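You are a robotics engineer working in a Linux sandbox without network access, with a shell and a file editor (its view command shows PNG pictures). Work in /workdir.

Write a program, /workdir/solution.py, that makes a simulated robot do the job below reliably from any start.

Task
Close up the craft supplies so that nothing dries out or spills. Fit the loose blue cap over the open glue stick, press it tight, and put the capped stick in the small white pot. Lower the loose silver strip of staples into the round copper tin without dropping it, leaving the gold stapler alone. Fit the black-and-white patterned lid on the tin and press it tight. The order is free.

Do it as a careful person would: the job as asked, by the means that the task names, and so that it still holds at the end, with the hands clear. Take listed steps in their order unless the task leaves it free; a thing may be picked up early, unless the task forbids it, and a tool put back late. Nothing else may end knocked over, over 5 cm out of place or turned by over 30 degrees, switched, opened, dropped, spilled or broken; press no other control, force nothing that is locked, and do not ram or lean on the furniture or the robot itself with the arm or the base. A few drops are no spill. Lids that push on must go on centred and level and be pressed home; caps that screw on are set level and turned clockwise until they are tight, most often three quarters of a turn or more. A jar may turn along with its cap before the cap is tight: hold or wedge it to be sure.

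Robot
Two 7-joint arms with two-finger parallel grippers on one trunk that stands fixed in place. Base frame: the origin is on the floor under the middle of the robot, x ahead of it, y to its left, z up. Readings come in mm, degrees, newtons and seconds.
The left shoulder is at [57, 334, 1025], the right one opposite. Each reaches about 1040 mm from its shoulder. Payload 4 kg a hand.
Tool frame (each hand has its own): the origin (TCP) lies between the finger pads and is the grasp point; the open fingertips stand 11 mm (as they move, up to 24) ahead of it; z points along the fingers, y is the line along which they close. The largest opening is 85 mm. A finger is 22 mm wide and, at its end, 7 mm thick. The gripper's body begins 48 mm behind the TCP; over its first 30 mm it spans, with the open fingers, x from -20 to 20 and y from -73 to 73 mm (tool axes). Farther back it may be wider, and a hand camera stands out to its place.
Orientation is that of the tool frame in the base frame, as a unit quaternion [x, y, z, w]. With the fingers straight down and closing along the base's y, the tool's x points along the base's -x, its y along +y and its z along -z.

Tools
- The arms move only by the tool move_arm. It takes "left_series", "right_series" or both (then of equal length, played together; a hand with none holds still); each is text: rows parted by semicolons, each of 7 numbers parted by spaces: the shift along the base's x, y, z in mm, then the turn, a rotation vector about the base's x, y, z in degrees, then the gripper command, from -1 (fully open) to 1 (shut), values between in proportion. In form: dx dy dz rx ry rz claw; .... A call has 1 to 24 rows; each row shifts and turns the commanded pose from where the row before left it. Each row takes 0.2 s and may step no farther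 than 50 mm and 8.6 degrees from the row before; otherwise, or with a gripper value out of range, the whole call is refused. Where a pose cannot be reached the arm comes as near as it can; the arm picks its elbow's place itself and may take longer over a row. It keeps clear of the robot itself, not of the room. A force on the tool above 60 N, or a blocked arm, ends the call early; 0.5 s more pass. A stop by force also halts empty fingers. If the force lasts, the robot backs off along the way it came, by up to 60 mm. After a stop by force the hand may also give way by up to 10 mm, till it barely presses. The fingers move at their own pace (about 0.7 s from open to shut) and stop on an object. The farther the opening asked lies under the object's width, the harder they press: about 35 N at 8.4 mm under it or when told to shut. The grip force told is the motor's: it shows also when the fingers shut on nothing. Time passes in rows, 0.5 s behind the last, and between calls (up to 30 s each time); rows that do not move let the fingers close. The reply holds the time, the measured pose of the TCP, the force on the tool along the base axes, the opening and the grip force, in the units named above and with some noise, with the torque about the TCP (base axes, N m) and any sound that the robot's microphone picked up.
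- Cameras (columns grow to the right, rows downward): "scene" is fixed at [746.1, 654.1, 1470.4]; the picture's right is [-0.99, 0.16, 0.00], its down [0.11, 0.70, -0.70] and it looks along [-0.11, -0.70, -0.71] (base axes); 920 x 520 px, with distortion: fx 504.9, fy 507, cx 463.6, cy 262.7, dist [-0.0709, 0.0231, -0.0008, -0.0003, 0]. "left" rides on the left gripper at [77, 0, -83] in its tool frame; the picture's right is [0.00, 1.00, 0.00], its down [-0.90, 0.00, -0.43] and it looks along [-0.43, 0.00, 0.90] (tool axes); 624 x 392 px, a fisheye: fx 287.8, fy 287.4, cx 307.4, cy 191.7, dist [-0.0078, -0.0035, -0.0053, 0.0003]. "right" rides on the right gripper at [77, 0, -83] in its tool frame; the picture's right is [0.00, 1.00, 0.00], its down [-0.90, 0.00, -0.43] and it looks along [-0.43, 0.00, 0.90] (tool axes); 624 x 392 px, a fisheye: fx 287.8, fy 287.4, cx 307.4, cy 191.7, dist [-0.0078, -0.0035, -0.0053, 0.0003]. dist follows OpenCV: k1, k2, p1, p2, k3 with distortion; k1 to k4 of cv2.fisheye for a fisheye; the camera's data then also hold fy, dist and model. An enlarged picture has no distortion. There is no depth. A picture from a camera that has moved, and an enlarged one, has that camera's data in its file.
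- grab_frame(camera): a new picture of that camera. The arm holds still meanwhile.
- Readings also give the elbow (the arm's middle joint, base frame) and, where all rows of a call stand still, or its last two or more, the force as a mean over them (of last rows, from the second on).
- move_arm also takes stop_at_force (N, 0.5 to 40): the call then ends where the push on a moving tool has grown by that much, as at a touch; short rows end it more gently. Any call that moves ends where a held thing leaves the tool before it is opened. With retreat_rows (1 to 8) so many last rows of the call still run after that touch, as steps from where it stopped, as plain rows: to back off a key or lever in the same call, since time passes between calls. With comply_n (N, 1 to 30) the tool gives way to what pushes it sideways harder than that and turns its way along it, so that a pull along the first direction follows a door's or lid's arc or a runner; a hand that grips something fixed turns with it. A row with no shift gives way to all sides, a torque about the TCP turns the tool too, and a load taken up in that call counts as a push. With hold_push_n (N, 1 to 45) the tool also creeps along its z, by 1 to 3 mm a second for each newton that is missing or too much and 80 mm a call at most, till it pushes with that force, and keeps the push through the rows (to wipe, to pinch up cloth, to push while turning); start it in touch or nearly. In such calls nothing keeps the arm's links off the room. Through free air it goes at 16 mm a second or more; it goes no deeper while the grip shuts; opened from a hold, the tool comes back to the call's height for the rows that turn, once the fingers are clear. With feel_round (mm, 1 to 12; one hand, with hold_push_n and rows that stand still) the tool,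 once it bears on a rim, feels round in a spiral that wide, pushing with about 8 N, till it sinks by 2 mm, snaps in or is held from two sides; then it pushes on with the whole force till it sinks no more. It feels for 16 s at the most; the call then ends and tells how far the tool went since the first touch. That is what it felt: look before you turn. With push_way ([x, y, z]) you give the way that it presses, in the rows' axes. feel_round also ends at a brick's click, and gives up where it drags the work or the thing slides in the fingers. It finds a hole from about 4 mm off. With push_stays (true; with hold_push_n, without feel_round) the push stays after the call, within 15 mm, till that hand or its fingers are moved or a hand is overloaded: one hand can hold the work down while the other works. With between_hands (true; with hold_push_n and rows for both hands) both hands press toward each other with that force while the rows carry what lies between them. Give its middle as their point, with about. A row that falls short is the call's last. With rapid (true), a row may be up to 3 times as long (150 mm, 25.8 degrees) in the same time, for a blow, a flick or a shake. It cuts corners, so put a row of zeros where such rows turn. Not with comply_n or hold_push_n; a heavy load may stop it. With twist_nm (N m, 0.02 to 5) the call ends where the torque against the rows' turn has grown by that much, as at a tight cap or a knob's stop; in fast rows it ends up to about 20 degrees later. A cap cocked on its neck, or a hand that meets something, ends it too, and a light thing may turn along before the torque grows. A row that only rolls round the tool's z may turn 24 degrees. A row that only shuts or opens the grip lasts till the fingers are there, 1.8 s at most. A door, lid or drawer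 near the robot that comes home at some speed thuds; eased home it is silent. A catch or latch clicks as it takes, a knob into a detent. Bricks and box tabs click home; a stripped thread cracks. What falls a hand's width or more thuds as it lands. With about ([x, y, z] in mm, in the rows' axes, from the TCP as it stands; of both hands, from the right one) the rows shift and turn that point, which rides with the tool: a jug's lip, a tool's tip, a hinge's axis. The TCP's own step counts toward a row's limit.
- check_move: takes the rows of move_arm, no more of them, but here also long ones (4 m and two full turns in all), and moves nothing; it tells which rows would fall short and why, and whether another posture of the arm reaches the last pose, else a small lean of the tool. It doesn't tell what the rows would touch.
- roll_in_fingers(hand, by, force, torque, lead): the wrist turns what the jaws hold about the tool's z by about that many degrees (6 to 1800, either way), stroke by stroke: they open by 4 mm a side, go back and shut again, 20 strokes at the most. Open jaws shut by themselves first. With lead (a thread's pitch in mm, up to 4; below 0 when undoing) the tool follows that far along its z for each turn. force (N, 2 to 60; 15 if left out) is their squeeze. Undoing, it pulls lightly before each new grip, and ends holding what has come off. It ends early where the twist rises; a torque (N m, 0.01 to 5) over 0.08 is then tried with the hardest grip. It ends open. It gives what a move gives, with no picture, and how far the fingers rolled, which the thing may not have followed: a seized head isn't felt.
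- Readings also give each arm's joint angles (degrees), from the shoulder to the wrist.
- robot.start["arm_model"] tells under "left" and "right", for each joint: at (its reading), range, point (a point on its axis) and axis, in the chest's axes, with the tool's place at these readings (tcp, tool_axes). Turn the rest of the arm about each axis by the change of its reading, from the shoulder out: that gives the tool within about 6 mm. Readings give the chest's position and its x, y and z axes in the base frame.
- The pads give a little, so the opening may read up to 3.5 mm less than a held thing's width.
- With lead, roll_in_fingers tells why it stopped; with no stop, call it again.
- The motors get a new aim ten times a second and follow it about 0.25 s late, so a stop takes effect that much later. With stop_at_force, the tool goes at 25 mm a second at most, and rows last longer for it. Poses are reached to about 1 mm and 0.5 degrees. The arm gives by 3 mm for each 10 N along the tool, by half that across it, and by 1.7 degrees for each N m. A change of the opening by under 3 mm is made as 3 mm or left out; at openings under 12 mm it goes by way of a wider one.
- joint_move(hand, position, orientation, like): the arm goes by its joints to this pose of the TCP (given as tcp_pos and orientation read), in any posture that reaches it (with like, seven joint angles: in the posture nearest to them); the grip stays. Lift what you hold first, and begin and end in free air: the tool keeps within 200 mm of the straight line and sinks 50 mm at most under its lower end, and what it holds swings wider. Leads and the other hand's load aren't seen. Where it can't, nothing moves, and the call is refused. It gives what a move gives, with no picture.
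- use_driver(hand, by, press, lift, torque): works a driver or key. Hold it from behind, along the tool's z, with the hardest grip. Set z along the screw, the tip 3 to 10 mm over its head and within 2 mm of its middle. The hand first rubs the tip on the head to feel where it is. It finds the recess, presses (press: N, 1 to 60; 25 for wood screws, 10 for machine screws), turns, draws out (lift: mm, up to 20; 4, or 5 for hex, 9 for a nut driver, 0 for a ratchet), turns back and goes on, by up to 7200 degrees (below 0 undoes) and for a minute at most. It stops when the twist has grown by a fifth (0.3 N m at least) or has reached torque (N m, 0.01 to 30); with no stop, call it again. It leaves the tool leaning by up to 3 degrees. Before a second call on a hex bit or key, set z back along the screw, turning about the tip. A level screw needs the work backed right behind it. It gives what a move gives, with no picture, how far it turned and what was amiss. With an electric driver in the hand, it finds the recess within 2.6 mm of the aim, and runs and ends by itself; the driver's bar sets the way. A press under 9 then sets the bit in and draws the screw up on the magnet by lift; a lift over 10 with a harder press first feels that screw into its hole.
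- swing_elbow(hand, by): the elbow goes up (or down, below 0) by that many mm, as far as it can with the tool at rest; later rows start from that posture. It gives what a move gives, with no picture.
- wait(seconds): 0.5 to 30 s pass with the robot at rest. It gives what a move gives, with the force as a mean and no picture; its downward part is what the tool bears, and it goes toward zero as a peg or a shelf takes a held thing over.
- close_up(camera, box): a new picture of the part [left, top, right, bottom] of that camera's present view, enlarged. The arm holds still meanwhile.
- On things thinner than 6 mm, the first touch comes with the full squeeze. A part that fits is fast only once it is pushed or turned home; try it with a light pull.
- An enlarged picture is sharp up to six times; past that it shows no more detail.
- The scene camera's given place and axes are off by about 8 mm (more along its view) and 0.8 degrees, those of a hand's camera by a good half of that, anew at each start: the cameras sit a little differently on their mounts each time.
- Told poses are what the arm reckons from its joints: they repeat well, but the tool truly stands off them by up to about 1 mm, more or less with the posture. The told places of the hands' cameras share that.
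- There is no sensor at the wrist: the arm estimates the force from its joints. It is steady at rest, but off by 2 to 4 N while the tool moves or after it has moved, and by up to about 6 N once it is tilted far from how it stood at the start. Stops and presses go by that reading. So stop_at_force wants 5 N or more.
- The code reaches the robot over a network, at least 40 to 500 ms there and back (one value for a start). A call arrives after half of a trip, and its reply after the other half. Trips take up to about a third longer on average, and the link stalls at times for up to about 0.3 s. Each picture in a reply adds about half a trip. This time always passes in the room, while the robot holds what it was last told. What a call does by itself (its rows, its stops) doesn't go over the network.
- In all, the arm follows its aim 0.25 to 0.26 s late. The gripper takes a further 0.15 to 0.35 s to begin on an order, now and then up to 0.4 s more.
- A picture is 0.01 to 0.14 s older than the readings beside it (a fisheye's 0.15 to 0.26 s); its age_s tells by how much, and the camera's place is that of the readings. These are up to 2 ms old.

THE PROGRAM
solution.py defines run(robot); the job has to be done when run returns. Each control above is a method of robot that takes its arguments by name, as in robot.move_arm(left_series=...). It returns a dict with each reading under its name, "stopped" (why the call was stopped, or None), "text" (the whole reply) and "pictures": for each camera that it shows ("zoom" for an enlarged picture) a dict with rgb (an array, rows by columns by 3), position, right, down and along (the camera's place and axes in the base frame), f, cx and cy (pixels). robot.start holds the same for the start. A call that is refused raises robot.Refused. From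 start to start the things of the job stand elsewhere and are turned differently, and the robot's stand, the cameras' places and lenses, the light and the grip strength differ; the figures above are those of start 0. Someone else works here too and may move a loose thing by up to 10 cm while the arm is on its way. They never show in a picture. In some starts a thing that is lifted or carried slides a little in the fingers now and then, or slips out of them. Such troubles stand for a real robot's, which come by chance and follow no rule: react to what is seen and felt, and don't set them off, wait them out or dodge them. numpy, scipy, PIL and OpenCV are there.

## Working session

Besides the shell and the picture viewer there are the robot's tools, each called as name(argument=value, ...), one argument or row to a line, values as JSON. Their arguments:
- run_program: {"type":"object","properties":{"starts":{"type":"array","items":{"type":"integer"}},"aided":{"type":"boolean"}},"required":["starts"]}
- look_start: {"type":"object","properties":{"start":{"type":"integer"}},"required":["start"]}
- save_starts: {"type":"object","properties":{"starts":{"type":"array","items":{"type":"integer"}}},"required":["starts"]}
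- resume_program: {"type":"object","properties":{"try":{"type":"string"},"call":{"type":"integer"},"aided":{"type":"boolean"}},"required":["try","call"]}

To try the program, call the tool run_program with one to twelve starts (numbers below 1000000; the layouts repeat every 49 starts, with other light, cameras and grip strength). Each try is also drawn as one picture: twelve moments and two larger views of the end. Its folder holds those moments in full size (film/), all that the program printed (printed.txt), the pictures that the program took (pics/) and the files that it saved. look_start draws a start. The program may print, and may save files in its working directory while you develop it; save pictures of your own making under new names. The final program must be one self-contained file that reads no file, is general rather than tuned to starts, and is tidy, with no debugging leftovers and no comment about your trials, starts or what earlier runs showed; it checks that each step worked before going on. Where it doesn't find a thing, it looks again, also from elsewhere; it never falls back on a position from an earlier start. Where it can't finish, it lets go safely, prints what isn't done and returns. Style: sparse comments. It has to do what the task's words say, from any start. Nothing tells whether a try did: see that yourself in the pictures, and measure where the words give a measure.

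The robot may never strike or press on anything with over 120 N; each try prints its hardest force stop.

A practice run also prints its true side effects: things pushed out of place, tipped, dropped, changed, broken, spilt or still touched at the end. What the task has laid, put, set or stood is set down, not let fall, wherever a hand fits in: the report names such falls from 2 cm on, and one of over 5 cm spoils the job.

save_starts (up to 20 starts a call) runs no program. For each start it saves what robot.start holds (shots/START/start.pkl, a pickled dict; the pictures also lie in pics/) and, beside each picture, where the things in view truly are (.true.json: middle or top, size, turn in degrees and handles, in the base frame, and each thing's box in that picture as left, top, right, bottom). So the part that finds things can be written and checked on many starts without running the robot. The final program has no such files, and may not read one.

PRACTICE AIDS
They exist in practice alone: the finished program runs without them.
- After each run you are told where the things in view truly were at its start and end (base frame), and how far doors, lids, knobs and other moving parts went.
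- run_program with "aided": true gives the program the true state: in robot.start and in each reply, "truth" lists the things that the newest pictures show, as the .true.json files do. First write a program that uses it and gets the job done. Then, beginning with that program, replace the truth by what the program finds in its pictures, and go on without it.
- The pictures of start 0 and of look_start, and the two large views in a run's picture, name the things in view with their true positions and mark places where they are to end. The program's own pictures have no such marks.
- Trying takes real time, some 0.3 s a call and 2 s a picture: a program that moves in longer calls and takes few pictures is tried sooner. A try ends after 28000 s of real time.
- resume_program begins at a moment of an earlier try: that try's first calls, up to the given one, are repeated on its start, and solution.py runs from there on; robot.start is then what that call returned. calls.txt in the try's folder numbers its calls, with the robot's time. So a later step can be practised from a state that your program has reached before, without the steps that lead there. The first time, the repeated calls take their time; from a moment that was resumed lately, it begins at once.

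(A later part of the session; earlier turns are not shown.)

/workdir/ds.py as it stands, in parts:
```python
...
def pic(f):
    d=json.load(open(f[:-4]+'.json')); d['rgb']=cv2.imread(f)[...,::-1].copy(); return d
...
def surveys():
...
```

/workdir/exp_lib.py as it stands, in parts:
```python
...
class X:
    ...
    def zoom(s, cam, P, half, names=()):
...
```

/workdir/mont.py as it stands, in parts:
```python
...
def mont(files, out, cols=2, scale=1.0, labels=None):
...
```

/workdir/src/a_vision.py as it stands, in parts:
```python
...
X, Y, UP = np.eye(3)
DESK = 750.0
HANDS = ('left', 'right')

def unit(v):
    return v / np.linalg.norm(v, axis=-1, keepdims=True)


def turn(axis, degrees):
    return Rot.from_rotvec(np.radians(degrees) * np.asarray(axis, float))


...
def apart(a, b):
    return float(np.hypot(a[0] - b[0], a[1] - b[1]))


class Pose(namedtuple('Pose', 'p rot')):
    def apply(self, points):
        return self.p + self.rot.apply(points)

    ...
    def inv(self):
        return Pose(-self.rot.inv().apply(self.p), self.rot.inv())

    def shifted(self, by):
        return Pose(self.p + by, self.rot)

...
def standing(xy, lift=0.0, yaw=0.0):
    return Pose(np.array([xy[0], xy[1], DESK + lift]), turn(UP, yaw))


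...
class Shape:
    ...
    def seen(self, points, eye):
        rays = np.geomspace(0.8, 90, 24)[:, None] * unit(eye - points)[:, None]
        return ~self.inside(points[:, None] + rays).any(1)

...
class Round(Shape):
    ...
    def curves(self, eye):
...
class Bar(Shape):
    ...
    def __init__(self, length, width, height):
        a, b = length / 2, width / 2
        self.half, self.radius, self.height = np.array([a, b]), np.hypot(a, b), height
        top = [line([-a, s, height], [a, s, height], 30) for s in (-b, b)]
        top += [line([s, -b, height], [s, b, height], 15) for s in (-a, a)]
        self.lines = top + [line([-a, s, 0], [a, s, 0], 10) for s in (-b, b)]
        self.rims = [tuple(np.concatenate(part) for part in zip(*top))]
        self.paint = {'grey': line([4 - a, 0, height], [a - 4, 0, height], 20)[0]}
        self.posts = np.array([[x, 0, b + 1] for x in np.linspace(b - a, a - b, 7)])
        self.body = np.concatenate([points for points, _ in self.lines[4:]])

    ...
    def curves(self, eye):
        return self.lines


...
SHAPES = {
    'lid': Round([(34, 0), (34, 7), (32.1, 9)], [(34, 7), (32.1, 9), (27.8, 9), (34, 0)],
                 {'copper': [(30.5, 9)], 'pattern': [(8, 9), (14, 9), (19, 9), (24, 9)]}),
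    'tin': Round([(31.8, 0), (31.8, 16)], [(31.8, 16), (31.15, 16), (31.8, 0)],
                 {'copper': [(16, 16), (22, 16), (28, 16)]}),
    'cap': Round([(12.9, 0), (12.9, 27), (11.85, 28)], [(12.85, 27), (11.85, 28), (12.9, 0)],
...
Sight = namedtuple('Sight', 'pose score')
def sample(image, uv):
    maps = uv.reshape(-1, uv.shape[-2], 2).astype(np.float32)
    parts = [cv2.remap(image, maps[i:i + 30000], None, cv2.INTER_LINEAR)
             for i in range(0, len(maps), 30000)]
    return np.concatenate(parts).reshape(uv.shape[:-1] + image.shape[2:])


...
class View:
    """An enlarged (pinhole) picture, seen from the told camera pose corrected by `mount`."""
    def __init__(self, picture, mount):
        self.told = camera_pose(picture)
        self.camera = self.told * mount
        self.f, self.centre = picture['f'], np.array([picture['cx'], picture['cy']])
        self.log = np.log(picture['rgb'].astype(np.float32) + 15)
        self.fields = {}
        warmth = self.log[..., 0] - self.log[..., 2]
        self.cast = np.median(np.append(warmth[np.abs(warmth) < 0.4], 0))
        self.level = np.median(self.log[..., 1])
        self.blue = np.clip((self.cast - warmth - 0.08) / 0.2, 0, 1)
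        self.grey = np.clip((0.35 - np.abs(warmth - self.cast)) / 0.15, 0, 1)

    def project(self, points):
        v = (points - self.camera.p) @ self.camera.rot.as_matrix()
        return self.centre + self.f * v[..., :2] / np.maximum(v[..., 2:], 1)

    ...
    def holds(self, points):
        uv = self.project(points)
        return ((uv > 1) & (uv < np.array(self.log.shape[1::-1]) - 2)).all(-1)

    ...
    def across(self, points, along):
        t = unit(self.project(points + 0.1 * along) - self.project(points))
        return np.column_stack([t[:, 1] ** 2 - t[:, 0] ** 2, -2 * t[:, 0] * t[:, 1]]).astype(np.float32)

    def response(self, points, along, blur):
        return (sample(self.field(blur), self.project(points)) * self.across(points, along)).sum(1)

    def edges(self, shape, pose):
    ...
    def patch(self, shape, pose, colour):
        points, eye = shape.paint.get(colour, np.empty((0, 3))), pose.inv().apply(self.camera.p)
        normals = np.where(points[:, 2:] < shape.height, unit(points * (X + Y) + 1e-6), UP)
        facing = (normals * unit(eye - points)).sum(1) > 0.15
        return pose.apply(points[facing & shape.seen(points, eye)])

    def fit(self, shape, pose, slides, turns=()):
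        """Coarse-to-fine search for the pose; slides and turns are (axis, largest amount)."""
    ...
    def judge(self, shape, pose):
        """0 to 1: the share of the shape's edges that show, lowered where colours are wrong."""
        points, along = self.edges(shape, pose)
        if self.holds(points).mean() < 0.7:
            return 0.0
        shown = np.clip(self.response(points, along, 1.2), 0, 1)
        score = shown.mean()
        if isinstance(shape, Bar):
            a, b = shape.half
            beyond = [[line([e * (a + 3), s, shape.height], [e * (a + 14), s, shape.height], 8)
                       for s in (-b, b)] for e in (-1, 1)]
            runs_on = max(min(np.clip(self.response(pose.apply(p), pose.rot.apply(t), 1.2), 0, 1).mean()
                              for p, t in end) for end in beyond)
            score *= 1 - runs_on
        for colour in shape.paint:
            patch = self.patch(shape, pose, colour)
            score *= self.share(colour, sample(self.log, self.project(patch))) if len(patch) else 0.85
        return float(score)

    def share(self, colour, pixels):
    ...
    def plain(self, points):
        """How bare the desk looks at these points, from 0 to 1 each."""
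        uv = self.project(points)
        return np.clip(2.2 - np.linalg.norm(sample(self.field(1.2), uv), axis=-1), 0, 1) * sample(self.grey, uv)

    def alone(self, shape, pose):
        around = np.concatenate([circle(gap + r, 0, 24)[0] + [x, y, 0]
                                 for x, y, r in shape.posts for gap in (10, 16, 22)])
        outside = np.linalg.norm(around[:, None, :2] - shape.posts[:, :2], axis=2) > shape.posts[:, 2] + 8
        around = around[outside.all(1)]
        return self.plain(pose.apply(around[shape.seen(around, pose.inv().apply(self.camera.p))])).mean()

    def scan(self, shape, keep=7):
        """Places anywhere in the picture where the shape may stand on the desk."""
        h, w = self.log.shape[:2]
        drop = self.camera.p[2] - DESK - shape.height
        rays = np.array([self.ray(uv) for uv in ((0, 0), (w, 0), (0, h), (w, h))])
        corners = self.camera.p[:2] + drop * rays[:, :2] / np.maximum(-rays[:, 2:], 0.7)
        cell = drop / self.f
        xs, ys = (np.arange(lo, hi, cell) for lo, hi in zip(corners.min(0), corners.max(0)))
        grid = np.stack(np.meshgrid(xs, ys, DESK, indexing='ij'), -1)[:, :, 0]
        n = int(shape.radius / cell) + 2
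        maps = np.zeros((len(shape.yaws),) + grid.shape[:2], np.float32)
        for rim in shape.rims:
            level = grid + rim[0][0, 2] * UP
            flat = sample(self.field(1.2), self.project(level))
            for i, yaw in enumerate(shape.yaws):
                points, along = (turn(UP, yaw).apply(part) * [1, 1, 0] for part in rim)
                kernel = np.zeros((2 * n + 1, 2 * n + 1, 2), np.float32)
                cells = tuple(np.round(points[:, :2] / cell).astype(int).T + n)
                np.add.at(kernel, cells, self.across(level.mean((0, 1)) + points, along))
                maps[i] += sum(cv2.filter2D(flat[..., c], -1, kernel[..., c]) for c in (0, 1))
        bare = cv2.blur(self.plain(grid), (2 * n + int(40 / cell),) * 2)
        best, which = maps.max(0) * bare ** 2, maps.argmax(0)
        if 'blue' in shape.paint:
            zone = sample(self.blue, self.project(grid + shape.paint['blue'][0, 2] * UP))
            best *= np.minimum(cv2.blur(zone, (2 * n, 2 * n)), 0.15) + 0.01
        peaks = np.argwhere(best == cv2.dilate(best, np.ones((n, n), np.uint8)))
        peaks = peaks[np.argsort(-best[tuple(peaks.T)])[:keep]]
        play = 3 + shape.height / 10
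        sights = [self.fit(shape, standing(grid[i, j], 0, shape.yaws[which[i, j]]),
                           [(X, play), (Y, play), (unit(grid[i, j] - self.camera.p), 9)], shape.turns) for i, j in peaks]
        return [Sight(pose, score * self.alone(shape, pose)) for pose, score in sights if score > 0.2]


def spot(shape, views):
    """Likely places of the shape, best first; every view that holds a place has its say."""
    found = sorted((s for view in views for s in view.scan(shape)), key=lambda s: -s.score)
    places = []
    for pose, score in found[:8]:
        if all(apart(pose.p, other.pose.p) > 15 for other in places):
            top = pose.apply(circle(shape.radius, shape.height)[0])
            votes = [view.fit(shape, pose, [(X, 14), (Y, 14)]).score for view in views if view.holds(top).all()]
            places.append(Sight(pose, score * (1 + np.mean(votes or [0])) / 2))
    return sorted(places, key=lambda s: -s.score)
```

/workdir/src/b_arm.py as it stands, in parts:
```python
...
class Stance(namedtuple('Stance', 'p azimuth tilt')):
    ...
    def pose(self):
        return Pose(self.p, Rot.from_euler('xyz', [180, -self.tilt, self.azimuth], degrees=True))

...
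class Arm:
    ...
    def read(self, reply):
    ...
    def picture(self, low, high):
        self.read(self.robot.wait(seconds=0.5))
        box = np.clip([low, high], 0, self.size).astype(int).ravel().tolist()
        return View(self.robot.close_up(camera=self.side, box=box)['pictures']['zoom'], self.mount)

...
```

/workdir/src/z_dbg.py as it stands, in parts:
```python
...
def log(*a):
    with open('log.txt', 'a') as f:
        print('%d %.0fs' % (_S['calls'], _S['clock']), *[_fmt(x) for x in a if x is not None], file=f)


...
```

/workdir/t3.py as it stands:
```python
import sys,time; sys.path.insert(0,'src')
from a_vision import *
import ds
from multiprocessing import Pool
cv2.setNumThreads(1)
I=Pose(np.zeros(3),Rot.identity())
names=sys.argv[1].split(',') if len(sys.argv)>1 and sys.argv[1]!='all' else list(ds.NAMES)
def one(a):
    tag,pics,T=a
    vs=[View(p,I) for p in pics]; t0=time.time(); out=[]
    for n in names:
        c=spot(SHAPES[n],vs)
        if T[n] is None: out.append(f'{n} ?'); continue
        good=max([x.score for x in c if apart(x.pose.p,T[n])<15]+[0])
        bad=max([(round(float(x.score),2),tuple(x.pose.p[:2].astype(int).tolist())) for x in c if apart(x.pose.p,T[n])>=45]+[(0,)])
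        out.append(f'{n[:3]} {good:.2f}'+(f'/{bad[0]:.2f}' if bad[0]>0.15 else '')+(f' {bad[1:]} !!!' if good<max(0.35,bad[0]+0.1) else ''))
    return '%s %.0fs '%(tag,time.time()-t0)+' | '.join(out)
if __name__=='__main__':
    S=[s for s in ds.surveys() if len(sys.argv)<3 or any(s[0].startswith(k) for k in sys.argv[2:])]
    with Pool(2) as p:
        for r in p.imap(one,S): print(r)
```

View /workdir/tmp/m.png

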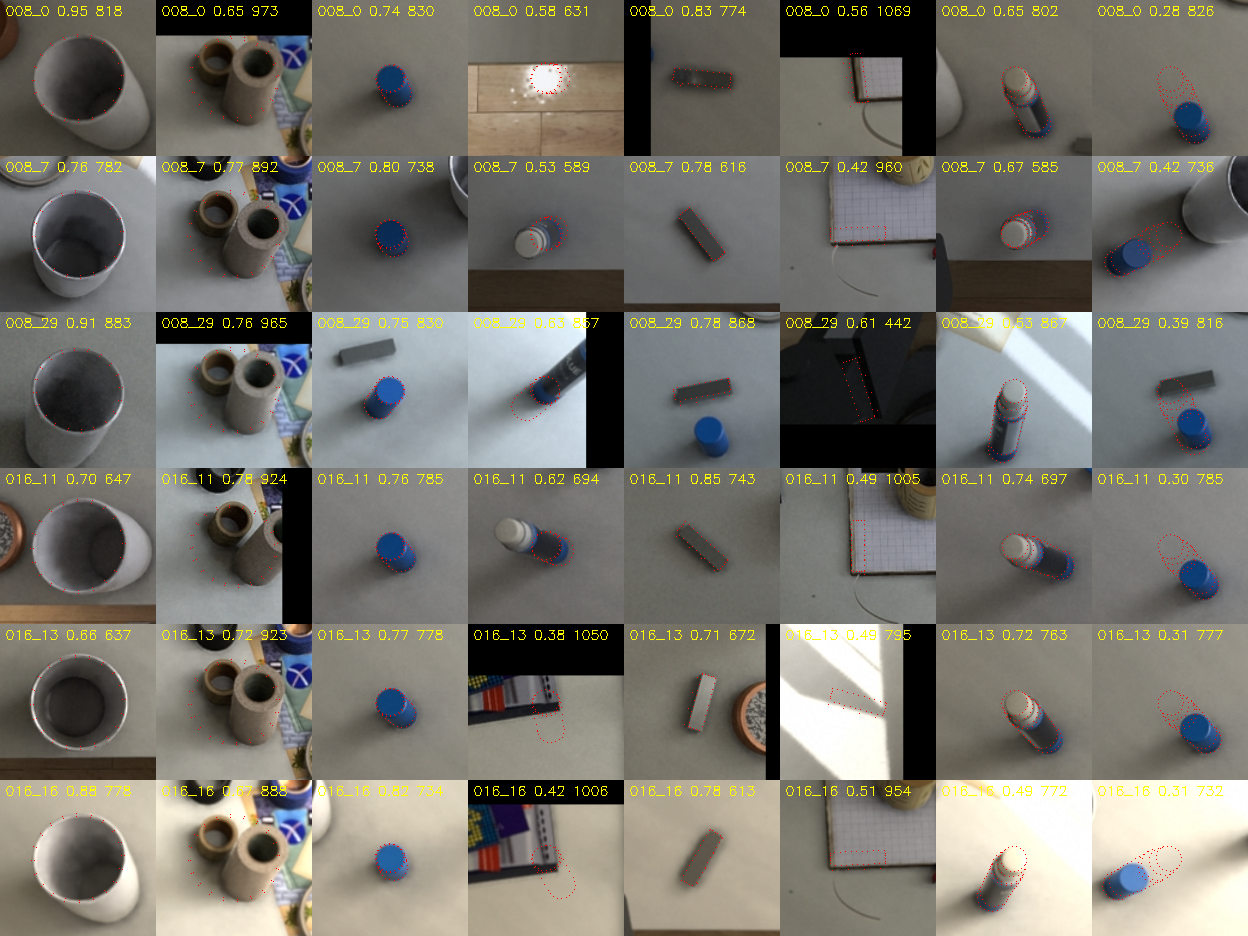

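```bash
cd /workdir && python3 - <<'EOF'
s=open('src/a_vision.py').read()
s=s.replace("""        self.rims = [tuple(np.concatenate(part) for part in zip(*top))]
""","""        self.rims = top
""")
s=s.replace("""    def response(self, points, along, blur):
        return (sample(self.field(blur), self.project(points)) * self.across(points, along)).sum(1)
""","""    def shown(self, points, along):
        \"\"\"The share of these points at which the picture has an edge that runs this way.\"\"\"
        field = sample(self.field(1.2), self.project(points))
        strength = np.linalg.norm(field, axis=1) + 1e-6
        agreement = (field * self.across(points, along)).sum(1) / strength
        return np.mean(np.minimum(strength / 0.7, 1) * np.clip((agreement - 0.55) / 0.3, 0, 1))
""")
s=s.replace("""        shown = np.clip(self.response(points, along, 1.2), 0, 1)
        score = shown.mean()
""","""        score = self.shown(points, along)
""")
s=s.replace("""            runs_on = max(min(np.clip(self.response(pose.apply(p), pose.rot.apply(t), 1.2), 0, 1).mean()
                              for p, t in end) for end in beyond)
            score *= 1 - runs_on
""","""            runs_on = [[self.shown(pose.apply(p), pose.rot.apply(t)) for p, t in end] for end in beyond]
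            score *= 1 - np.mean(runs_on, axis=1).max() ** 2
""")
s=s.replace("""            flat = sample(self.field(1.2), self.project(level))
""","""            flat = sample(self.field(1.2), self.project(level))
            flat /= np.maximum(np.linalg.norm(flat, axis=2, keepdims=True), 1)
""")
s=s.replace("""                maps[i] += sum(cv2.filter2D(flat[..., c], -1, kernel[..., c]) for c in (0, 1))
""","""                match = sum(cv2.filter2D(flat[..., c], -1, kernel[..., c]) for c in (0, 1))
                maps[i] *= np.maximum(match / len(points), 0.1) ** (2 / len(shape.rims))
""")
s=s.replace("maps = np.zeros((len(shape.yaws),)","maps = np.ones((len(shape.yaws),)")
open('src/a_vision.py','w').write(s)
EOF
python3 t3.py
```

```text
008_0 20s lid 0.91 | tin 0.75/0.28 | cap 0.66/0.35 | sti 0.42 | pot 0.91/0.34 | sta 0.65/0.33
008_3 20s lid 0.86 | tin 0.75/0.21 | cap 0.75/0.21 | sti 0.41 | pot 0.90/0.48 | sta 0.58/0.30
008_7 20s lid 0.86 | tin 0.78/0.28 | cap 0.75/0.27 | sti 0.49/0.17 | pot 0.75/0.66 ((614, -21),) !!! | sta 0.70/0.35
008_14 20s lid 0.87 | tin 0.81/0.21 | cap 0.62/0.18 | sti 0.41 | pot 0.88/0.67 | sta 0.60/0.29
008_29 20s lid 0.88 | tin 0.88/0.27 | cap 0.67/0.33 | sti 0.30/0.19 ((829, -192),) !!! | pot 0.86/0.40 | sta 0.69/0.34
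008_48 20s lid 0.85 | tin 0.82/0.27 | cap 0.69/0.25 | sti 0.36 | pot 0.85/0.40 | sta 0.72/0.42
014_9 20s lid 0.86 | tin 0.76/0.28 | cap 0.74/0.22 | sti 0.55 | pot 0.89/0.49 | sta 0.53/0.32
016_10 20s lid 0.88 | tin 0.69 | cap 0.76/0.22 | sti 0.33 ((957, 446),) !!! | pot 0.93/0.62 | sta 0.72/0.30
016_11 19s lid 0.89 | tin 0.83/0.31 | cap 0.71/0.32 | sti 0.41 | pot 0.67/0.41 | sta 0.66/0.32
016_12 19s lid 0.88 | tin 0.93/0.28 | cap 0.75/0.27 | sti 0.56 | pot 0.85/0.54 | sta 0.63/0.39
016_13 20s lid 0.84 | tin 0.70/0.27 | cap 0.73/0.20 | sti 0.51/0.26 | pot 0.66/0.47 | sta 0.62/0.27
016_15 20s lid 0.87 | tin 0.83/0.27 | cap 0.78/0.27 | sti 0.50 | pot 0.90/0.46 | sta 0.57/0.33
016_16 20s lid 0.89 | tin 0.80/0.20 | cap 0.77 | sti 0.00 ((951, 445),) !!! | pot 0.86/0.76 | sta 0.57/0.42
016_17 20s lid 0.87 | tin 0.77/0.26 | cap 0.71/0.35 | sti 0.45 | pot 0.88/0.38 | sta 0.65/0.31
016_18 20s lid 0.85 | tin 0.78 | cap 0.74/0.32 | sti 0.36 | pot 0.00/0.53 ((609, 124),) !!! | sta 0.62/0.32
016_2 20s lid 0.81 | tin 0.81/0.22 | cap 0.72/0.34 | sti 0.49 | pot 0.75/0.61 | sta 0.60/0.27
016_4 20s lid 0.90 | tin 0.79/0.24 | cap 0.74/0.34 | sti 0.46 | pot 0.88/0.44 | sta 0.63/0.31
016_6 20s lid 0.94 | tin 0.80/0.24 | cap 0.71/0.34 | sti 0.53/0.16 | pot 0.81/0.52 | sta 0.66/0.32
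016_8 19s lid 0.90 | tin 0.83/0.20 | cap 0.72/0.28 | sti 0.55 | pot 0.79/0.46 | sta 0.65/0.37
```

```bash
cd /workdir && cat > t6.py <<'EOF'
import sys,time; sys.path.insert(0,'src')
from a_vision import *
import ds
np.set_printoptions(precision=2,suppress=True,linewidth=200)
I=Pose(np.zeros(3),Rot.identity())
R={}
for tag,pics,T in ds.surveys():
    for p in pics:
        v=View(p,I)
        for n in ('stick','pot','tin','cap','lid'):
            sh=SHAPES[n]; pose=standing(T[n])
            if not v.holds(pose.apply(sh.body)).all(): continue
            f=v.fit(sh,pose,[(X,10),(Y,10),(unit(pose.p-v.camera.p),9)])
            eye=f.pose.inv().apply(v.camera.p); r=[]
            for pts,al in sh.curves(eye):
                s=sh.seen(pts,eye); r.append(v.shown(f.pose.apply(pts[s]),f.pose.rot.apply(al[s])) if s.sum()>3 else np.nan)
            r+= [np.nan]*(8-len(r))
            col=[v.share(c,sample(v.log,v.project(v.patch(sh,f.pose,c)))) if len(v.patch(sh,f.pose,c)) else np.nan for c in sh.paint]
            R.setdefault(n,[]).append(r+[f.score,v.alone(sh,f.pose),f.pose.p[2]-750]+col)
            if tag=='016_18' and n=='pot' or tag=='016_16' and n=='stick': print(tag,n,np.array(R[n][-1]))
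import warnings; warnings.simplefilter('ignore')
for n,r in R.items():
    print(n,len(r)); print(np.nanpercentile(np.array(r),[5,50],axis=0))
EOF
python3 t6.py
```

```text
016_16 stick [0.45 0.17 0.41 0.38 0.3  0.71 0.98 0.8  0.48 0.72 6.63 1.   1.  ]
016_18 pot [ 0.99  0.97   nan   nan   nan   nan   nan   nan  0.98  0.92 -0.13  1.    1.  ]
016_18 pot [ 1.    0.96   nan   nan   nan   nan   nan   nan  0.98  0.7  -8.97  1.    1.  ]
tin 43
[[ 0.93  0.92  0.91   nan   nan   nan   nan   nan  0.93  0.66 -9.41  1.  ]
 [ 0.99  0.99  0.98   nan   nan   nan   nan   nan  0.98  0.8  -1.94  1.  ]]
lid 43
[[0.95 0.89 0.7  0.92  nan  nan  nan  nan 0.89 0.84 0.82 1.   1.  ]
 [0.99 0.99 0.86 1.    nan  nan  nan  nan 0.95 0.92 7.85 1.   1.  ]]
stick 33
[[ 0.37  0.19  0.49  0.41  0.24  0.33  0.48  0.51  0.51  0.73 -9.1   1.    1.  ]
 [ 0.65  0.42  0.6   0.59  0.51  0.85  0.83  0.79  0.62  0.83 -1.54  1.    1.  ]]
pot 35
[[ 0.92  0.92   nan   nan   nan   nan   nan   nan  0.95  0.7  -8.93  1.    1.  ]
 [ 0.98  0.97   nan   nan   nan   nan   nan   nan  0.98  0.88 -6.68  1.    1.  ]]
cap 38
[[ 0.82  0.93  0.75  0.88  0.97   nan   nan   nan  0.89  0.72 -9.11  1.  ]
 [ 0.88  0.97  0.92  0.99  1.     nan   nan   nan  0.93  0.77 -8.12  1.  ]]
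```

```bash
cd /workdir && cat > tmp/d.py <<'EOF'
import sys,time; sys.path.insert(0,'src'); sys.path.insert(0,'.')
import a_vision as A
from a_vision import *
import ds,mont
I=Pose(np.zeros(3),Rot.identity())
src=open('src/a_vision.py').read().replace("        peaks = np.argwhere(","        global DBG; DBG=(maps.max(0),bare,best,grid)\n        peaks = np.argwhere(")
G={}; exec(src,G)
out=[]
for tag,pics,T in ds.surveys():
    for t,n in (('016_18','pot'),('016_16','stick')):
        if tag!=t: continue
        for p in pics:
            v=G['View'](p,G['Pose'](*I)); 
            if not v.holds(standing(T[n]).apply(SHAPES[n].body)).all(): continue
            r=v.scan(G['SHAPES'][n]); m,b,best,grid=G['DBG']
            near=np.hypot(grid[...,0]-T[n][0],grid[...,1]-T[n][1])<14
            print(t,n,m[near].max(),b[near].mean(),best[near].max(),best.max(),[(round(x.score,2),x.pose.p.round()) for x in r])
            out+=[p['rgb'][...,::-1],cv2.cvtColor((np.clip(best/best.max(),0,1)[::-1,::-1]*255).astype(np.uint8),cv2.COLOR_GRAY2BGR)]
mont.mont(out,'tmp/m.png',4,0.45)
EOF
python3 tmp/d.py
```

```text
016_16 stick 0.067383006 0.5331046638645134 0.0028382201946231702 0.01448874710474664 [(np.float64(0.15), array([ 966., -297.,  758.])), (np.float64(0.16), array([ 966., -297.,  757.])), (np.float64(0.22), array([ 740., -238.,  741.]))]
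016_18 pot 0.8968537 0.6312225187667697 0.37190714499941013 0.4297679268072031 [(np.float64(0.82), array([ 630., -120.,  741.])), (np.float64(0.4), array([ 889., -124.,  751.]))]
016_18 pot 0.92071545 0.5770457942731303 0.30347426142381134 0.4484547388721993 [(np.float64(0.69), array([610., 124., 741.])), (np.float64(0.69), array([ 634., -111.,  741.])), (np.float64(0.59), array([889., -74., 757.])), (np.float64(0.14), array([984., 142., 743.]))]
```

View /workdir/tmp/m.png

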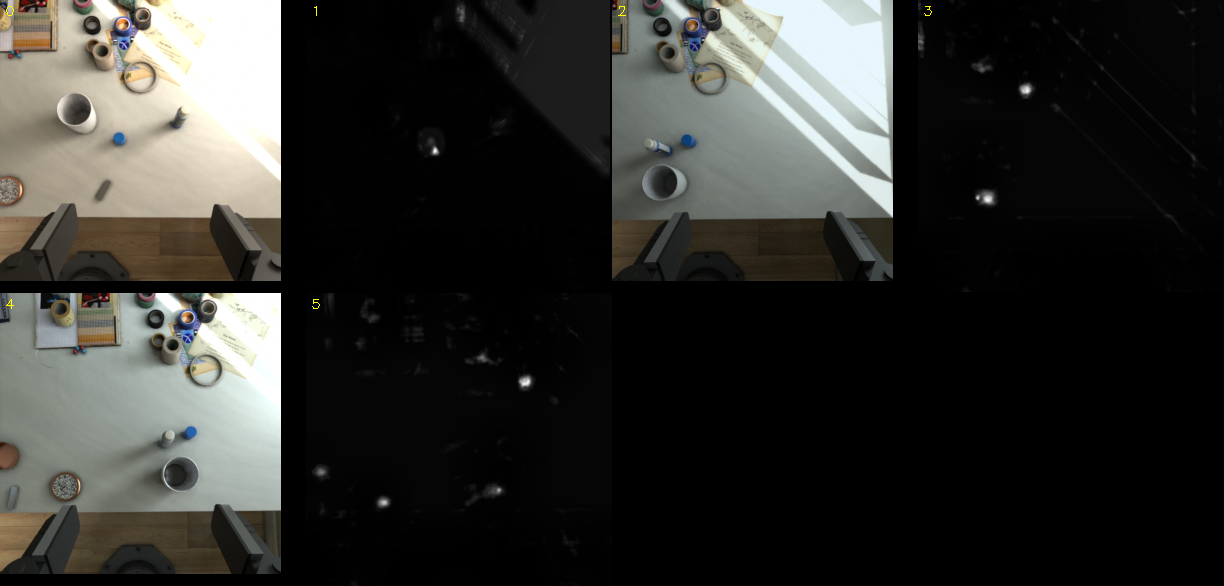

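```bash
cd /workdir && python3 - <<'EOF'
s=open('src/a_vision.py').read()
a=s.index("    def scan(self, shape, keep=7):"); b=s.index("def spot(")
s=s[:a]+'''    def hints(self, shape, keep):
        """Rough poses anywhere on the desk at which the shape's rims match the picture."""
        h, w = self.log.shape[:2]
        drop = self.camera.p[2] - DESK - shape.height
        rays = np.array([self.ray(uv) for uv in ((0, 0), (w, 0), (0, h), (w, h))])
        corners = self.camera.p[:2] + drop * rays[:, :2] / np.maximum(-rays[:, 2:], 0.7)
        corners[:, 0] = np.clip(corners[:, 0], *WORK_DEPTH)
        cell = CELL * drop / self.f
        xs, ys = (np.arange(lo, hi + cell, cell) for lo, hi in zip(corners.min(0), corners.max(0)))
        grid = np.stack(np.meshgrid(xs, ys, DESK, indexing='ij'), -1)[:, :, 0]
        n = int(shape.radius / cell) + 2
        maps, flats = np.zeros((len(shape.yaws),) + grid.shape[:2], np.float32), {}
        for rim in shape.rims:
            z = rim[0][0, 2]
            if z not in flats:
                flat = sample(self.field(BLUR), self.project(grid + z * UP))
                flats[z] = cv2.split(flat / np.maximum(np.linalg.norm(flat, axis=2, keepdims=True), SAT))
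            for i, yaw in enumerate(shape.yaws):
                points, along = (turn(UP, yaw).apply(part) for part in rim)
                kernel = np.zeros((2 * n + 1, 2 * n + 1, 2), np.float32)
                cells = tuple(np.round(points[:, :2] / cell).astype(int).T + n)
                np.add.at(kernel, cells, self.across(grid.mean((0, 1)) + points, along) / len(points))
                match = sum(cv2.filter2D(flat, -1, part) for flat, part in zip(flats[z], cv2.split(kernel)))
                maps[i] += np.maximum(match, 0) ** POW
        bare = cv2.blur(self.plain(grid), (2 * n + int(40 / cell),) * 2)
        best, which = maps.max(0) ** (1 / POW) * bare ** BARE, maps.argmax(0)
        if 'blue' in shape.paint:
            zone = sample(self.blue, self.project(grid + shape.paint['blue'][0, 2] * UP))
            best *= np.minimum(cv2.blur(zone, (2 * n, 2 * n)), 0.1) + 0.02
        peaks = np.argwhere(best == cv2.dilate(best, np.ones((n, n), np.uint8)))
        peaks = peaks[np.argsort(-best[tuple(peaks.T)])[:keep]]
        return [standing(grid[i, j], 0, shape.yaws[which[i, j]]) for i, j in peaks]

    def grounded(self, shape, pose, foot):
        """The pose slid along the line of sight until its foot is at the known height."""
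        ray = pose.p + shape.height * UP - self.camera.p
        return pose.shifted(ray * (foot - pose.p[2]) / ray[2])

    def scan(self, shape):
        play = 3 + shape.height / 10
        sights = [self.fit(shape, pose, [(X, play), (Y, play), (unit(pose.p - self.camera.p), 9)], shape.turns)
                  for pose in self.hints(shape, 5)]
        return [Sight(self.grounded(shape, pose, DESK), score * self.alone(shape, pose) ** 0.5)
                for pose, score in sights if score > 0.2]


'''+s[b:]
s=s.replace("HANDS = (","WORK_DEPTH = (480, 1030)\nCELL,BLUR,SAT,POW,BARE=1,1.2,1,0.5,2\nHANDS = (")
s=s.replace("""        self.blue = np.clip((self.cast - warmth - 0.08) / 0.2, 0, 1)
""","""        self.blue = np.clip((self.cast - warmth - 0.08) / 0.2, 0, 1) * (picture['rgb'][..., 0] < 220)
""")
open('src/a_vision.py','w').write(s)
EOF
cat > t7.py <<'EOF'
import sys,time; sys.path.insert(0,'src')
import a_vision as A
from a_vision import *
import ds
from multiprocessing import Pool
cv2.setNumThreads(1)
I=Pose(np.zeros(3),Rot.identity())
S=list(ds.surveys())
def one(par):
    A.CELL,A.BLUR,A.SAT,A.POW,A.BARE=par; R={}; t0=time.time()
    for tag,pics,T in S:
        for p in pics:
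            v=View(p,I)
            for n in ds.NAMES:
                if T[n] is None or not v.holds(standing(T[n]).apply(SHAPES[n].body)).all(): continue
                h=v.hints(SHAPES[n],20)
                R.setdefault(n,[]).append(min([i for i,x in enumerate(h) if apart(x.p,T[n])<13]+[20]))
    return '%s %.0fs '%(par,time.time()-t0)+' '.join('%s%s'%(n[:3],sorted(r)[::-1][:4]) for n,r in R.items())
with Pool(2) as p:
    for r in p.imap(one,eval(sys.argv[1])): print(r)
EOF
python3 t7.py "[(1,1.2,1,.5,2),(1.5,1.2,1,.5,2),(1.5,1.2,2,.5,2),(1.5,1.2,1,1,2),(1.5,1.2,1,.5,1),(1.5,1.2,2,.5,1),(1.5,2,1,.5,1),(1.5,1.2,.5,.5,1)]"
```

```text
(1, 1.2, 1, 0.5, 2) 159s lid[20, 3, 2, 2] tin[20, 20, 20, 20] cap[2, 2, 2, 1] sti[20, 20, 4, 2] pot[20, 20, 20, 20] sta[20, 20, 20, 8]
(1.5, 1.2, 1, 0.5, 2) 86s lid[20, 3, 3, 2] tin[20, 20, 20, 20] cap[2, 2, 2, 1] sti[20, 2, 2, 2] pot[20, 20, 20, 20] sta[20, 20, 20, 8]
(1.5, 1.2, 2, 0.5, 2) 81s lid[20, 3, 1, 1] tin[20, 20, 20, 20] cap[2, 1, 1, 1] sti[20, 2, 2, 2] pot[20, 20, 20, 20] sta[20, 20, 20, 20]
(1.5, 1.2, 1, 1, 2) 85s lid[20, 3, 3, 2] tin[20, 20, 20, 20] cap[2, 2, 2, 1] sti[6, 4, 4, 3] pot[20, 20, 20, 20] sta[20, 20, 20, 20]
(1.5, 1.2, 1, 0.5, 1) 86s lid[20, 1, 1, 1] tin[20, 20, 20, 20] cap[1, 1, 0, 0] sti[2, 2, 2, 1] pot[20, 3, 3, 2] sta[20, 20, 20, 19]
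(1.5, 1.2, 2, 0.5, 1) 84s lid[20, 1, 1, 1] tin[20, 20, 3, 1] cap[1, 1, 0, 0] sti[20, 2, 2, 2] pot[3, 2, 2, 2] sta[20, 20, 20, 13]
(1.5, 2, 1, 0.5, 1) 86s lid[20, 2, 1, 1] tin[20, 20, 20, 20] cap[1, 1, 1, 1] sti[20, 6, 4, 2] pot[20, 20, 20, 4] sta[20, 20, 20, 20]
(1.5, 1.2, 0.5, 0.5, 1) 81s lid[20, 1, 1, 1] tin[20, 20, 20, 20] cap[1, 1, 0, 0] sti[2, 2, 2, 1] pot[20, 3, 3, 2] sta[20, 20, 20, 20]
```

```bash
cd /workdir && python3 - <<'EOF'
s=open('src/a_vision.py').read()
s=s.replace("""        return np.clip(2.2 - np.linalg.norm(sample(self.field(1.2), uv), axis=-1), 0, 1) * sample(self.grey, uv)
""","""        bare = np.clip(2.2 - np.linalg.norm(sample(self.field(1.2), uv), axis=-1), 0, 1) * sample(self.grey, uv)
        return np.where(self.holds(points), bare, 0.75)
""")
open('src/a_vision.py','w').write(s)
s=open('t7.py').read()
s=s.replace("+[20]))\n","+[20]))\n                if R[n][-1]>4 and len(sys.argv)>2: print(tag,n,R[n][-1],v.project(standing(T[n]).apply([[0,0,SHAPES[n].height]])).round())\n")
open('t7.py','w').write(s)
EOF
python3 t7.py "[(1.5,1.2,1,.5,1)]" v; python3 t7.py "[(1.5,1.2,2,.5,2),(1.5,1.2,1,.5,2),(1.5,1.2,2,.5,1),(1,1.2,1,.5,1)]"
```

```text
008_3 staples 6 [[611. 444.]]
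008_48 staples 20 [[437. 159.]]
016_10 tin 20 [[328. 450.]]
016_10 tin 20 [[ 69. 449.]]
016_15 lid 20 [[554. 381.]]
016_16 tin 20 [[ 33. 405.]]
016_17 tin 20 [[429. 392.]]
016_18 pot 20 [[104. 402.]]
016_4 tin 20 [[106. 337.]]
016_4 staples 20 [[ 75. 282.]]
(1.5, 1.2, 1, 0.5, 1) 86s lid[20, 1, 1, 1] tin[20, 20, 20, 20] cap[1, 1, 0, 0] sti[2, 2, 2, 1] pot[20, 3, 3, 2] sta[20, 20, 6, 3]
(1.5, 1.2, 2, 0.5, 2) 89s lid[20, 3, 1, 1] tin[20, 20, 20, 20] cap[2, 1, 1, 1] sti[20, 2, 2, 2] pot[20, 20, 20, 20] sta[20, 20, 4, 3]
(1.5, 1.2, 1, 0.5, 2) 85s lid[20, 3, 2, 2] tin[20, 20, 20, 20] cap[2, 2, 2, 1] sti[20, 2, 2, 2] pot[20, 20, 20, 20] sta[20, 6, 5, 2]
(1.5, 1.2, 2, 0.5, 1) 82s lid[20, 1, 1, 1] tin[3, 1, 1, 1] cap[1, 1, 0, 0] sti[20, 2, 2, 2] pot[3, 2, 2, 2] sta[20, 20, 4, 4]
(1, 1.2, 1, 0.5, 1) 156s lid[20, 1, 1, 1] tin[20, 20, 20, 20] cap[1, 1, 0, 0] sti[20, 2, 2, 2] pot[20, 2, 2, 2] sta[20, 20, 3, 2]
```

```bash
cd /workdir && cat > tmp/d.py <<'EOF'
import sys,time; sys.path.insert(0,'src'); sys.path.insert(0,'.')
import a_vision as A
from a_vision import *
import ds
A.CELL,A.BLUR,A.SAT,A.POW,A.BARE=1.5,1.2,1,.5,1
I=Pose(np.zeros(3),Rot.identity())
W={('008_48','staples'),('016_10','tin'),('016_15','lid'),('016_16','tin'),('016_17','tin'),('016_18','pot'),('016_4','tin'),('016_4','staples')}
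for tag,pics,T in ds.surveys():
    for t,n in W:
        if tag!=t: continue
        for p in pics:
            v=View(p,I); sh=SHAPES[n]
            if not v.holds(standing(T[n]).apply(sh.body)).all(): continue
            h=v.hints(sh,20); i=int(np.argmin([apart(x.p,T[n]) for x in h]))
            f=v.fit(sh,h[i],[(X,12),(Y,12)],sh.turns)
            print(t,n,i,(h[i].p[:2]-T[n][:2]).round(),(f.pose.p[:2]-T[n][:2]).round(),round(f.score,2))
EOF
python3 tmp/d.py
```

```text
008_48 staples 0 [-10.   9.] [-9.  6.] 0.85
008_48 staples 0 [-8.  4.] [-7.  2.] 0.78
016_10 tin 0 [7. 0.] [ 7. -1.] 0.97
016_10 tin 1 [15. -0.] [ 8. -1.] 0.99
016_10 tin 3 [10. -9.] [ 4. -1.] 0.91
016_15 lid 0 [ 3. 14.] [ 2. 15.] 0.96
016_15 lid 0 [ 3. -6.] [ 3. -9.] 0.93
016_15 lid 0 [3. 3.] [2. 2.] 0.98
016_16 tin 0 [ 3. -4.] [ 3. -5.] 0.98
016_16 tin 0 [ 3. -4.] [ 3. -4.] 1.0
016_16 tin 1 [  1. -14.] [ 4. -2.] 0.99
016_17 tin 0 [14.  2.] [ 7. -1.] 0.97
016_17 tin 1 [ 9. -8.] [ 6. -3.] 0.96
016_18 pot 1 [ -7. -21.] [ -7. -20.] 0.86
016_18 pot 2 [ 0. -4.] [-0. -3.] 0.99
016_4 tin 0 [-2.  0.] [-3.  0.] 0.97
016_4 tin 1 [ -3. -15.] [-2. -2.] 0.97
016_4 staples 0 [-3. -4.] [-13.   5.] 0.61
016_4 staples 1 [-7. 19.] [0. 7.] 0.57
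016_4 staples 0 [-1.  4.] [-0.  3.] 0.74
```

```bash
cd /workdir && cat > tmp/d.py <<'EOF'
import sys,time; sys.path.insert(0,'src'); sys.path.insert(0,'.')
from a_vision import *
import ds
np.set_printoptions(precision=1,suppress=True,linewidth=200)
I=Pose(np.zeros(3),Rot.identity())
for tag,pics,T in ds.surveys():
    out=[]
    for side,pp in (('L',pics[:2]),('R',pics[2:])):
        rows=[]
        for p in pp:
            v=View(p,I)
            for n in ('lid','tin','pot','cap','staples'):
                sh=SHAPES[n]
                if n=='staples' or not v.holds(standing(T[n]).apply(sh.body)).all(): continue
                f=v.fit(sh,standing(T[n]),[(X,20),(Y,20)])
                if f.score>0.8: rows.append([*(np.array(T[n][:2])-v.camera.p[:2]),*(f.pose.p[:2]-T[n][:2])])
        r=np.array(rows)
        if len(r)>2:
            A=np.zeros((2*len(r),4)); A[::2,0]=1; A[1::2,1]=1; A[::2,2]=r[:,0]; A[1::2,2]=r[:,1]; A[::2,3]=-r[:,1]; A[1::2,3]=r[:,0]
            x,res,*_=np.linalg.lstsq(A,r[:,2:].ravel(),rcond=None)
            out.append('%s n%d off%s scale %.1f%% rot %.1f res %.1f'%(side,len(r),x[:2],100*x[2],57.3*x[3],np.abs(A@x-r[:,2:].ravel()).max()))
    print(tag,' | '.join(out))
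EOF
python3 tmp/d.py
```

```text
008_0 L n5 off[-5.2 -0.1] scale 1.1% rot 0.3 res 2.1 | R n4 off[-6.1 -3.7] scale 1.6% rot 0.4 res 4.6
008_3 L n4 off[-1.8  3.6] scale 1.1% rot 0.3 res 1.6 | R n4 off[-2.5  0.9] scale 1.8% rot 0.3 res 1.8
008_7 L n3 off[5.3 3.8] scale -0.0% rot 0.2 res 0.1 | R n5 off[5.1 4.4] scale -0.3% rot -0.3 res 1.5
008_14 L n5 off[-2.2  3.3] scale 2.4% rot -0.3 res 3.5 | R n4 off[-3.5  3.5] scale 2.7% rot -0.6 res 2.4
008_29 L n4 off[-0.9 -3.1] scale -1.9% rot 0.4 res 0.4 | R n4 off[ 0.9 -0.6] scale -1.8% rot 0.4 res 3.6
008_48 L n5 off[-4.3  5.4] scale -0.4% rot -0.2 res 3.3 | R n5 off[-4.9  1.8] scale 0.2% rot -0.1 res 2.9
014_9 R n6 off[1.  1.1] scale 1.5% rot -0.3 res 1.3
016_10 L n3 off[ 7.9 -1.1] scale 0.1% rot -0.2 res 0.8 | R n6 off[3.7 0.2] scale -0.1% rot -0.0 res 1.5
016_11 L n5 off[-4.  -2.1] scale -2.4% rot -0.1 res 1.6 | R n4 off[ 1.9 -6.7] scale 0.5% rot 0.2 res 1.4
016_12 L n4 off[-4.7  2. ] scale -1.2% rot 0.2 res 0.8 | R n4 off[ 2.2 -0.1] scale -0.3% rot -0.2 res 0.7
016_13 L n3 off[-2.4 -4.5] scale -1.1% rot 0.1 res 0.1 | R n4 off[-6.8  0.5] scale 1.1% rot 0.1 res 0.5
016_15 R n7 off[4.1 1.5] scale -3.1% rot 0.0 res 1.9
016_16 L n3 off[ 3.1 -4.1] scale 0.5% rot 0.1 res 0.7 | R n6 off[ 1.7 -0.7] scale 0.4% rot -0.3 res 1.0
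016_17 L n4 off[ 6.6 -2.3] scale -0.6% rot 0.3 res 0.9 | R n4 off[-3.7 -3. ] scale -0.4% rot -0.1 res 1.1
016_18 L n3 off[6.9 4. ] scale 0.2% rot 0.4 res 0.5 | R n5 off[-1.1 -2.9] scale 0.5% rot 0.6 res 0.6
016_2 L n4 off[-1.6  5.9] scale 2.7% rot -0.0 res 1.6 | R n3 off[ 0.2 -0.3] scale -1.2% rot 0.4 res 0.3
016_4 L n5 off[-2.5 -1.4] scale 0.1% rot -0.1 res 1.6 | R n4 off[-2.1  2.8] scale 1.1% rot 0.1 res 1.2
016_6 L n5 off[1.5 2.4] scale -0.1% rot -0.3 res 1.1 | R n3 off[-3.2  1. ] scale 0.6% rot 0.0 res 0.4
016_8 L n4 off[-4.  5.] scale -0.1% rot -0.0 res 0.6 | R n4 off[ 1.6 -0. ] scale 0.3% rot 0.1 res 0.4
```

```bash
cd /workdir && cat > t8.py <<'EOF'
import sys,glob; sys.path.insert(0,'src')
from a_vision import *
import ds
np.set_printoptions(precision=2,suppress=True,linewidth=200)
I=Pose(np.zeros(3),Rot.identity())
for d,i0,name,xy in (('014_start9',4,'cap',(780,-240)),('014_start9',14,'cap',(780,-240)),('014_start9',24,'cap',(780,-240)),('014_start3',4,'cap',(730,-140)),('014_start3',10,'lid',(691,190)),('014_start5',4,'cap',(780,-240)),('014_start5',10,'lid',(745,90))):
    fs=sorted(glob.glob(f'runs/{d}/pics/*zoom.png'))[i0:i0+6]; sh=SHAPES[name]; told=[];local=[];sc=[]
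    for f in fs:
        v=View(ds.pic(f),I); pose=standing(xy); ray=unit(pose.p+sh.height*UP-v.camera.p)
        r=v.fit(sh,pose,[(X,14),(Y,14),(ray,16)]); told.append(v.told); local.append(v.camera.inv().apply(r.pose.p+sh.height*UP)); sc.append(r.score)
    print(d,name,np.array(sc),np.linalg.norm(local,axis=1).round())
    for mode in ('none','f','size','both'):
        def misfit(v):
            m=Pose(v[:3],turn(v[3:6],1)); k=np.ones(3)+ (mode in('f','both'))*v[8]*UP/100+(mode in('size','both'))*v[9]/100
            e=np.array([(t*m).inv().apply([v[6],v[7],DESK+sh.height])-q*k for t,q in zip(told,local)])
            rays=unit(np.array(local)); al=(e*rays).sum(1)
            return np.concatenate([(e-al[:,None]*rays).ravel()/0.25,al/1.0,v[:6]/[4,4,6,.4,.4,.4],v[8:]/[1.5,0.7]])
        b=least_squares(misfit,[0]*6+list(xy)+[0,0])
        print('   ',mode.ljust(5),b.x[:6],b.x[6:8]-xy,b.x[8:],'across %.2f along %.2f cost %.1f'%(np.abs(b.fun[:18]).max()*.25,np.abs(b.fun[18:24]).max(),2*b.cost))
EOF
python3 t8.py
```

```text
014_start9 cap [0.98 0.98 0.99 0.99 0.98 1.  ] [296. 205. 196. 205. 205. 197.]
    none  [-1.47  0.1   4.27 -0.43  0.03 -0.24] [-1.49  1.65] [0. 0.] across 0.66 along 2.03 cost 24.3
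    f     [-1.45 -0.12  5.47 -0.49  0.02 -0.24] [-1.48  1.65] [-0.59  0.  ] across 0.66 along 1.62 cost 23.9
    size  [-1.45  0.59  5.22 -0.29  0.03 -0.24] [-1.41  1.66] [ 0.   -0.86] across 0.44 along 0.26 cost 11.4
    both  [-1.46  0.83  4.22 -0.22  0.03 -0.24] [-1.41  1.66] [ 0.52 -0.91] across 0.42 along 0.53 cost 11.1
014_start9 cap [0.99 0.99 0.99 0.99 0.99 1.  ] [295. 205. 197. 205. 204. 196.]
    none  [-0.6  -0.22  4.38 -0.39 -0.19 -0.13] [-0.96  1.32] [0. 0.] across 0.81 along 1.39 cost 26.5
    f     [-0.6  -0.26  4.62 -0.4  -0.19 -0.13] [-0.96  1.32] [-0.12  0.  ] across 0.81 along 1.37 cost 26.5
    size  [-0.59  0.2   5.19 -0.27 -0.19 -0.13] [-0.9   1.32] [ 0.   -0.73] across 0.63 along 0.51 cost 17.3
    both  [-0.6   0.58  3.53 -0.16 -0.19 -0.13] [-0.9   1.32] [ 0.86 -0.81] across 0.60 along 0.46 cost 16.4
014_start9 cap [0.99 0.99 0.99 0.99 0.99 0.99] [295. 204. 196. 205. 205. 198.]
    none  [-2.54 -2.24  4.11 -0.9  -0.04 -0.25] [-1.65  2.21] [0. 0.] across 0.90 along 2.56 cost 38.6
    f     [-2.54 -2.31  4.48 -0.92 -0.04 -0.25] [-1.65  2.21] [-0.18  0.  ] across 0.90 along 2.44 cost 38.6
    size  [-2.51 -1.69  5.16 -0.75 -0.04 -0.26] [-1.56  2.21] [-0.   -0.97] across 0.65 along 1.01 cost 22.1
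    both  [-2.51 -1.22  2.99 -0.61 -0.04 -0.26] [-1.55  2.21] [ 1.12 -1.07] across 0.62 along 1.14 cost 20.7
014_start3 cap [0.99 0.99 0.98 0.99 0.99 0.99] [298. 216. 199. 207. 221. 197.]
    none  [ 3.35 -0.7   2.16 -0.22  0.06  0.56] [-1.22 -0.17] [0. 0.] across 0.37 along 1.10 cost 10.5
    f     [ 3.35 -0.76  2.47 -0.24  0.06  0.56] [-1.22 -0.17] [-0.15  0.  ] across 0.38 along 1.11 cost 10.5
    size  [ 3.36 -0.29  2.79 -0.11  0.06  0.56] [-1.2  -0.14] [ 0.   -0.52] across 0.24 along 0.46 cost 5.7
    both  [ 3.33  0.01  1.54 -0.02  0.06  0.56] [-1.2  -0.14] [ 0.64 -0.58] across 0.22 along 0.34 cost 5.3
014_start3 lid [0.93 0.93 0.91 0.93 0.97 0.93] [300. 238. 230. 230. 239. 229.]
    none  [ 1.49 -2.43  1.24 -0.22  0.17  0.1 ] [-0.03 -1.68] [0. 0.] across 0.18 along 0.89 cost 4.3
    f     [ 1.49 -2.52  1.79 -0.25  0.17  0.1 ] [-0.03 -1.68] [-0.24  0.  ] across 0.17 along 0.89 cost 4.3
    size  [ 1.49 -2.22  1.53 -0.17  0.17  0.1 ] [-0.02 -1.68] [ 0.   -0.23] across 0.11 along 0.85 cost 3.2
    both  [ 1.49 -2.22  1.53 -0.17  0.17  0.1 ] [-0.02 -1.68] [ 0.   -0.23] across 0.11 along 0.85 cost 3.2
014_start5 cap [0.99 1.   0.98 0.99 0.99 1.  ] [299. 208. 198. 208. 209. 199.]
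    none  [ 1.4  -1.13  1.28 -0.06 -0.17 -0.01] [-0.88 -0.58] [0. 0.] across 0.24 along 1.46 cost 7.1
    f     [ 1.4  -1.4   2.64 -0.14 -0.17 -0.01] [-0.88 -0.58] [-0.66  0.  ] across 0.24 along 1.00 cost 6.6
    size  [ 1.4  -0.85  1.82  0.01 -0.17 -0.01] [-0.85 -0.57] [ 0.   -0.47] across 0.23 along 0.49 cost 3.3
    both  [ 1.4  -0.9   2.01  0.   -0.17 -0.01] [-0.85 -0.57] [-0.1  -0.46] across 0.23 along 0.48 cost 3.3
014_start5 lid [0.92 0.93 0.93 0.86 0.96 0.94] [303. 243. 232. 232. 242. 232.]
    none  [-1.14 -2.87 -2.01  0.09 -0.19  0.29] [ 1.54 -2.49] [0. 0.] across 0.21 along 0.78 cost 5.1
    f     [-1.14 -3.04 -0.97  0.04 -0.19  0.29] [ 1.54 -2.49] [-0.44  0.  ] across 0.21 along 0.58 cost 4.9
    size  [-1.14 -2.8  -1.91  0.1  -0.19  0.29] [ 1.54 -2.49] [-0.   -0.07] across 0.21 along 0.63 cost 5.0
    both  [-1.14 -2.97 -1.04  0.06 -0.19  0.29] [ 1.54 -2.49] [-0.39 -0.05] across 0.21 along 0.50 cost 4.8
```

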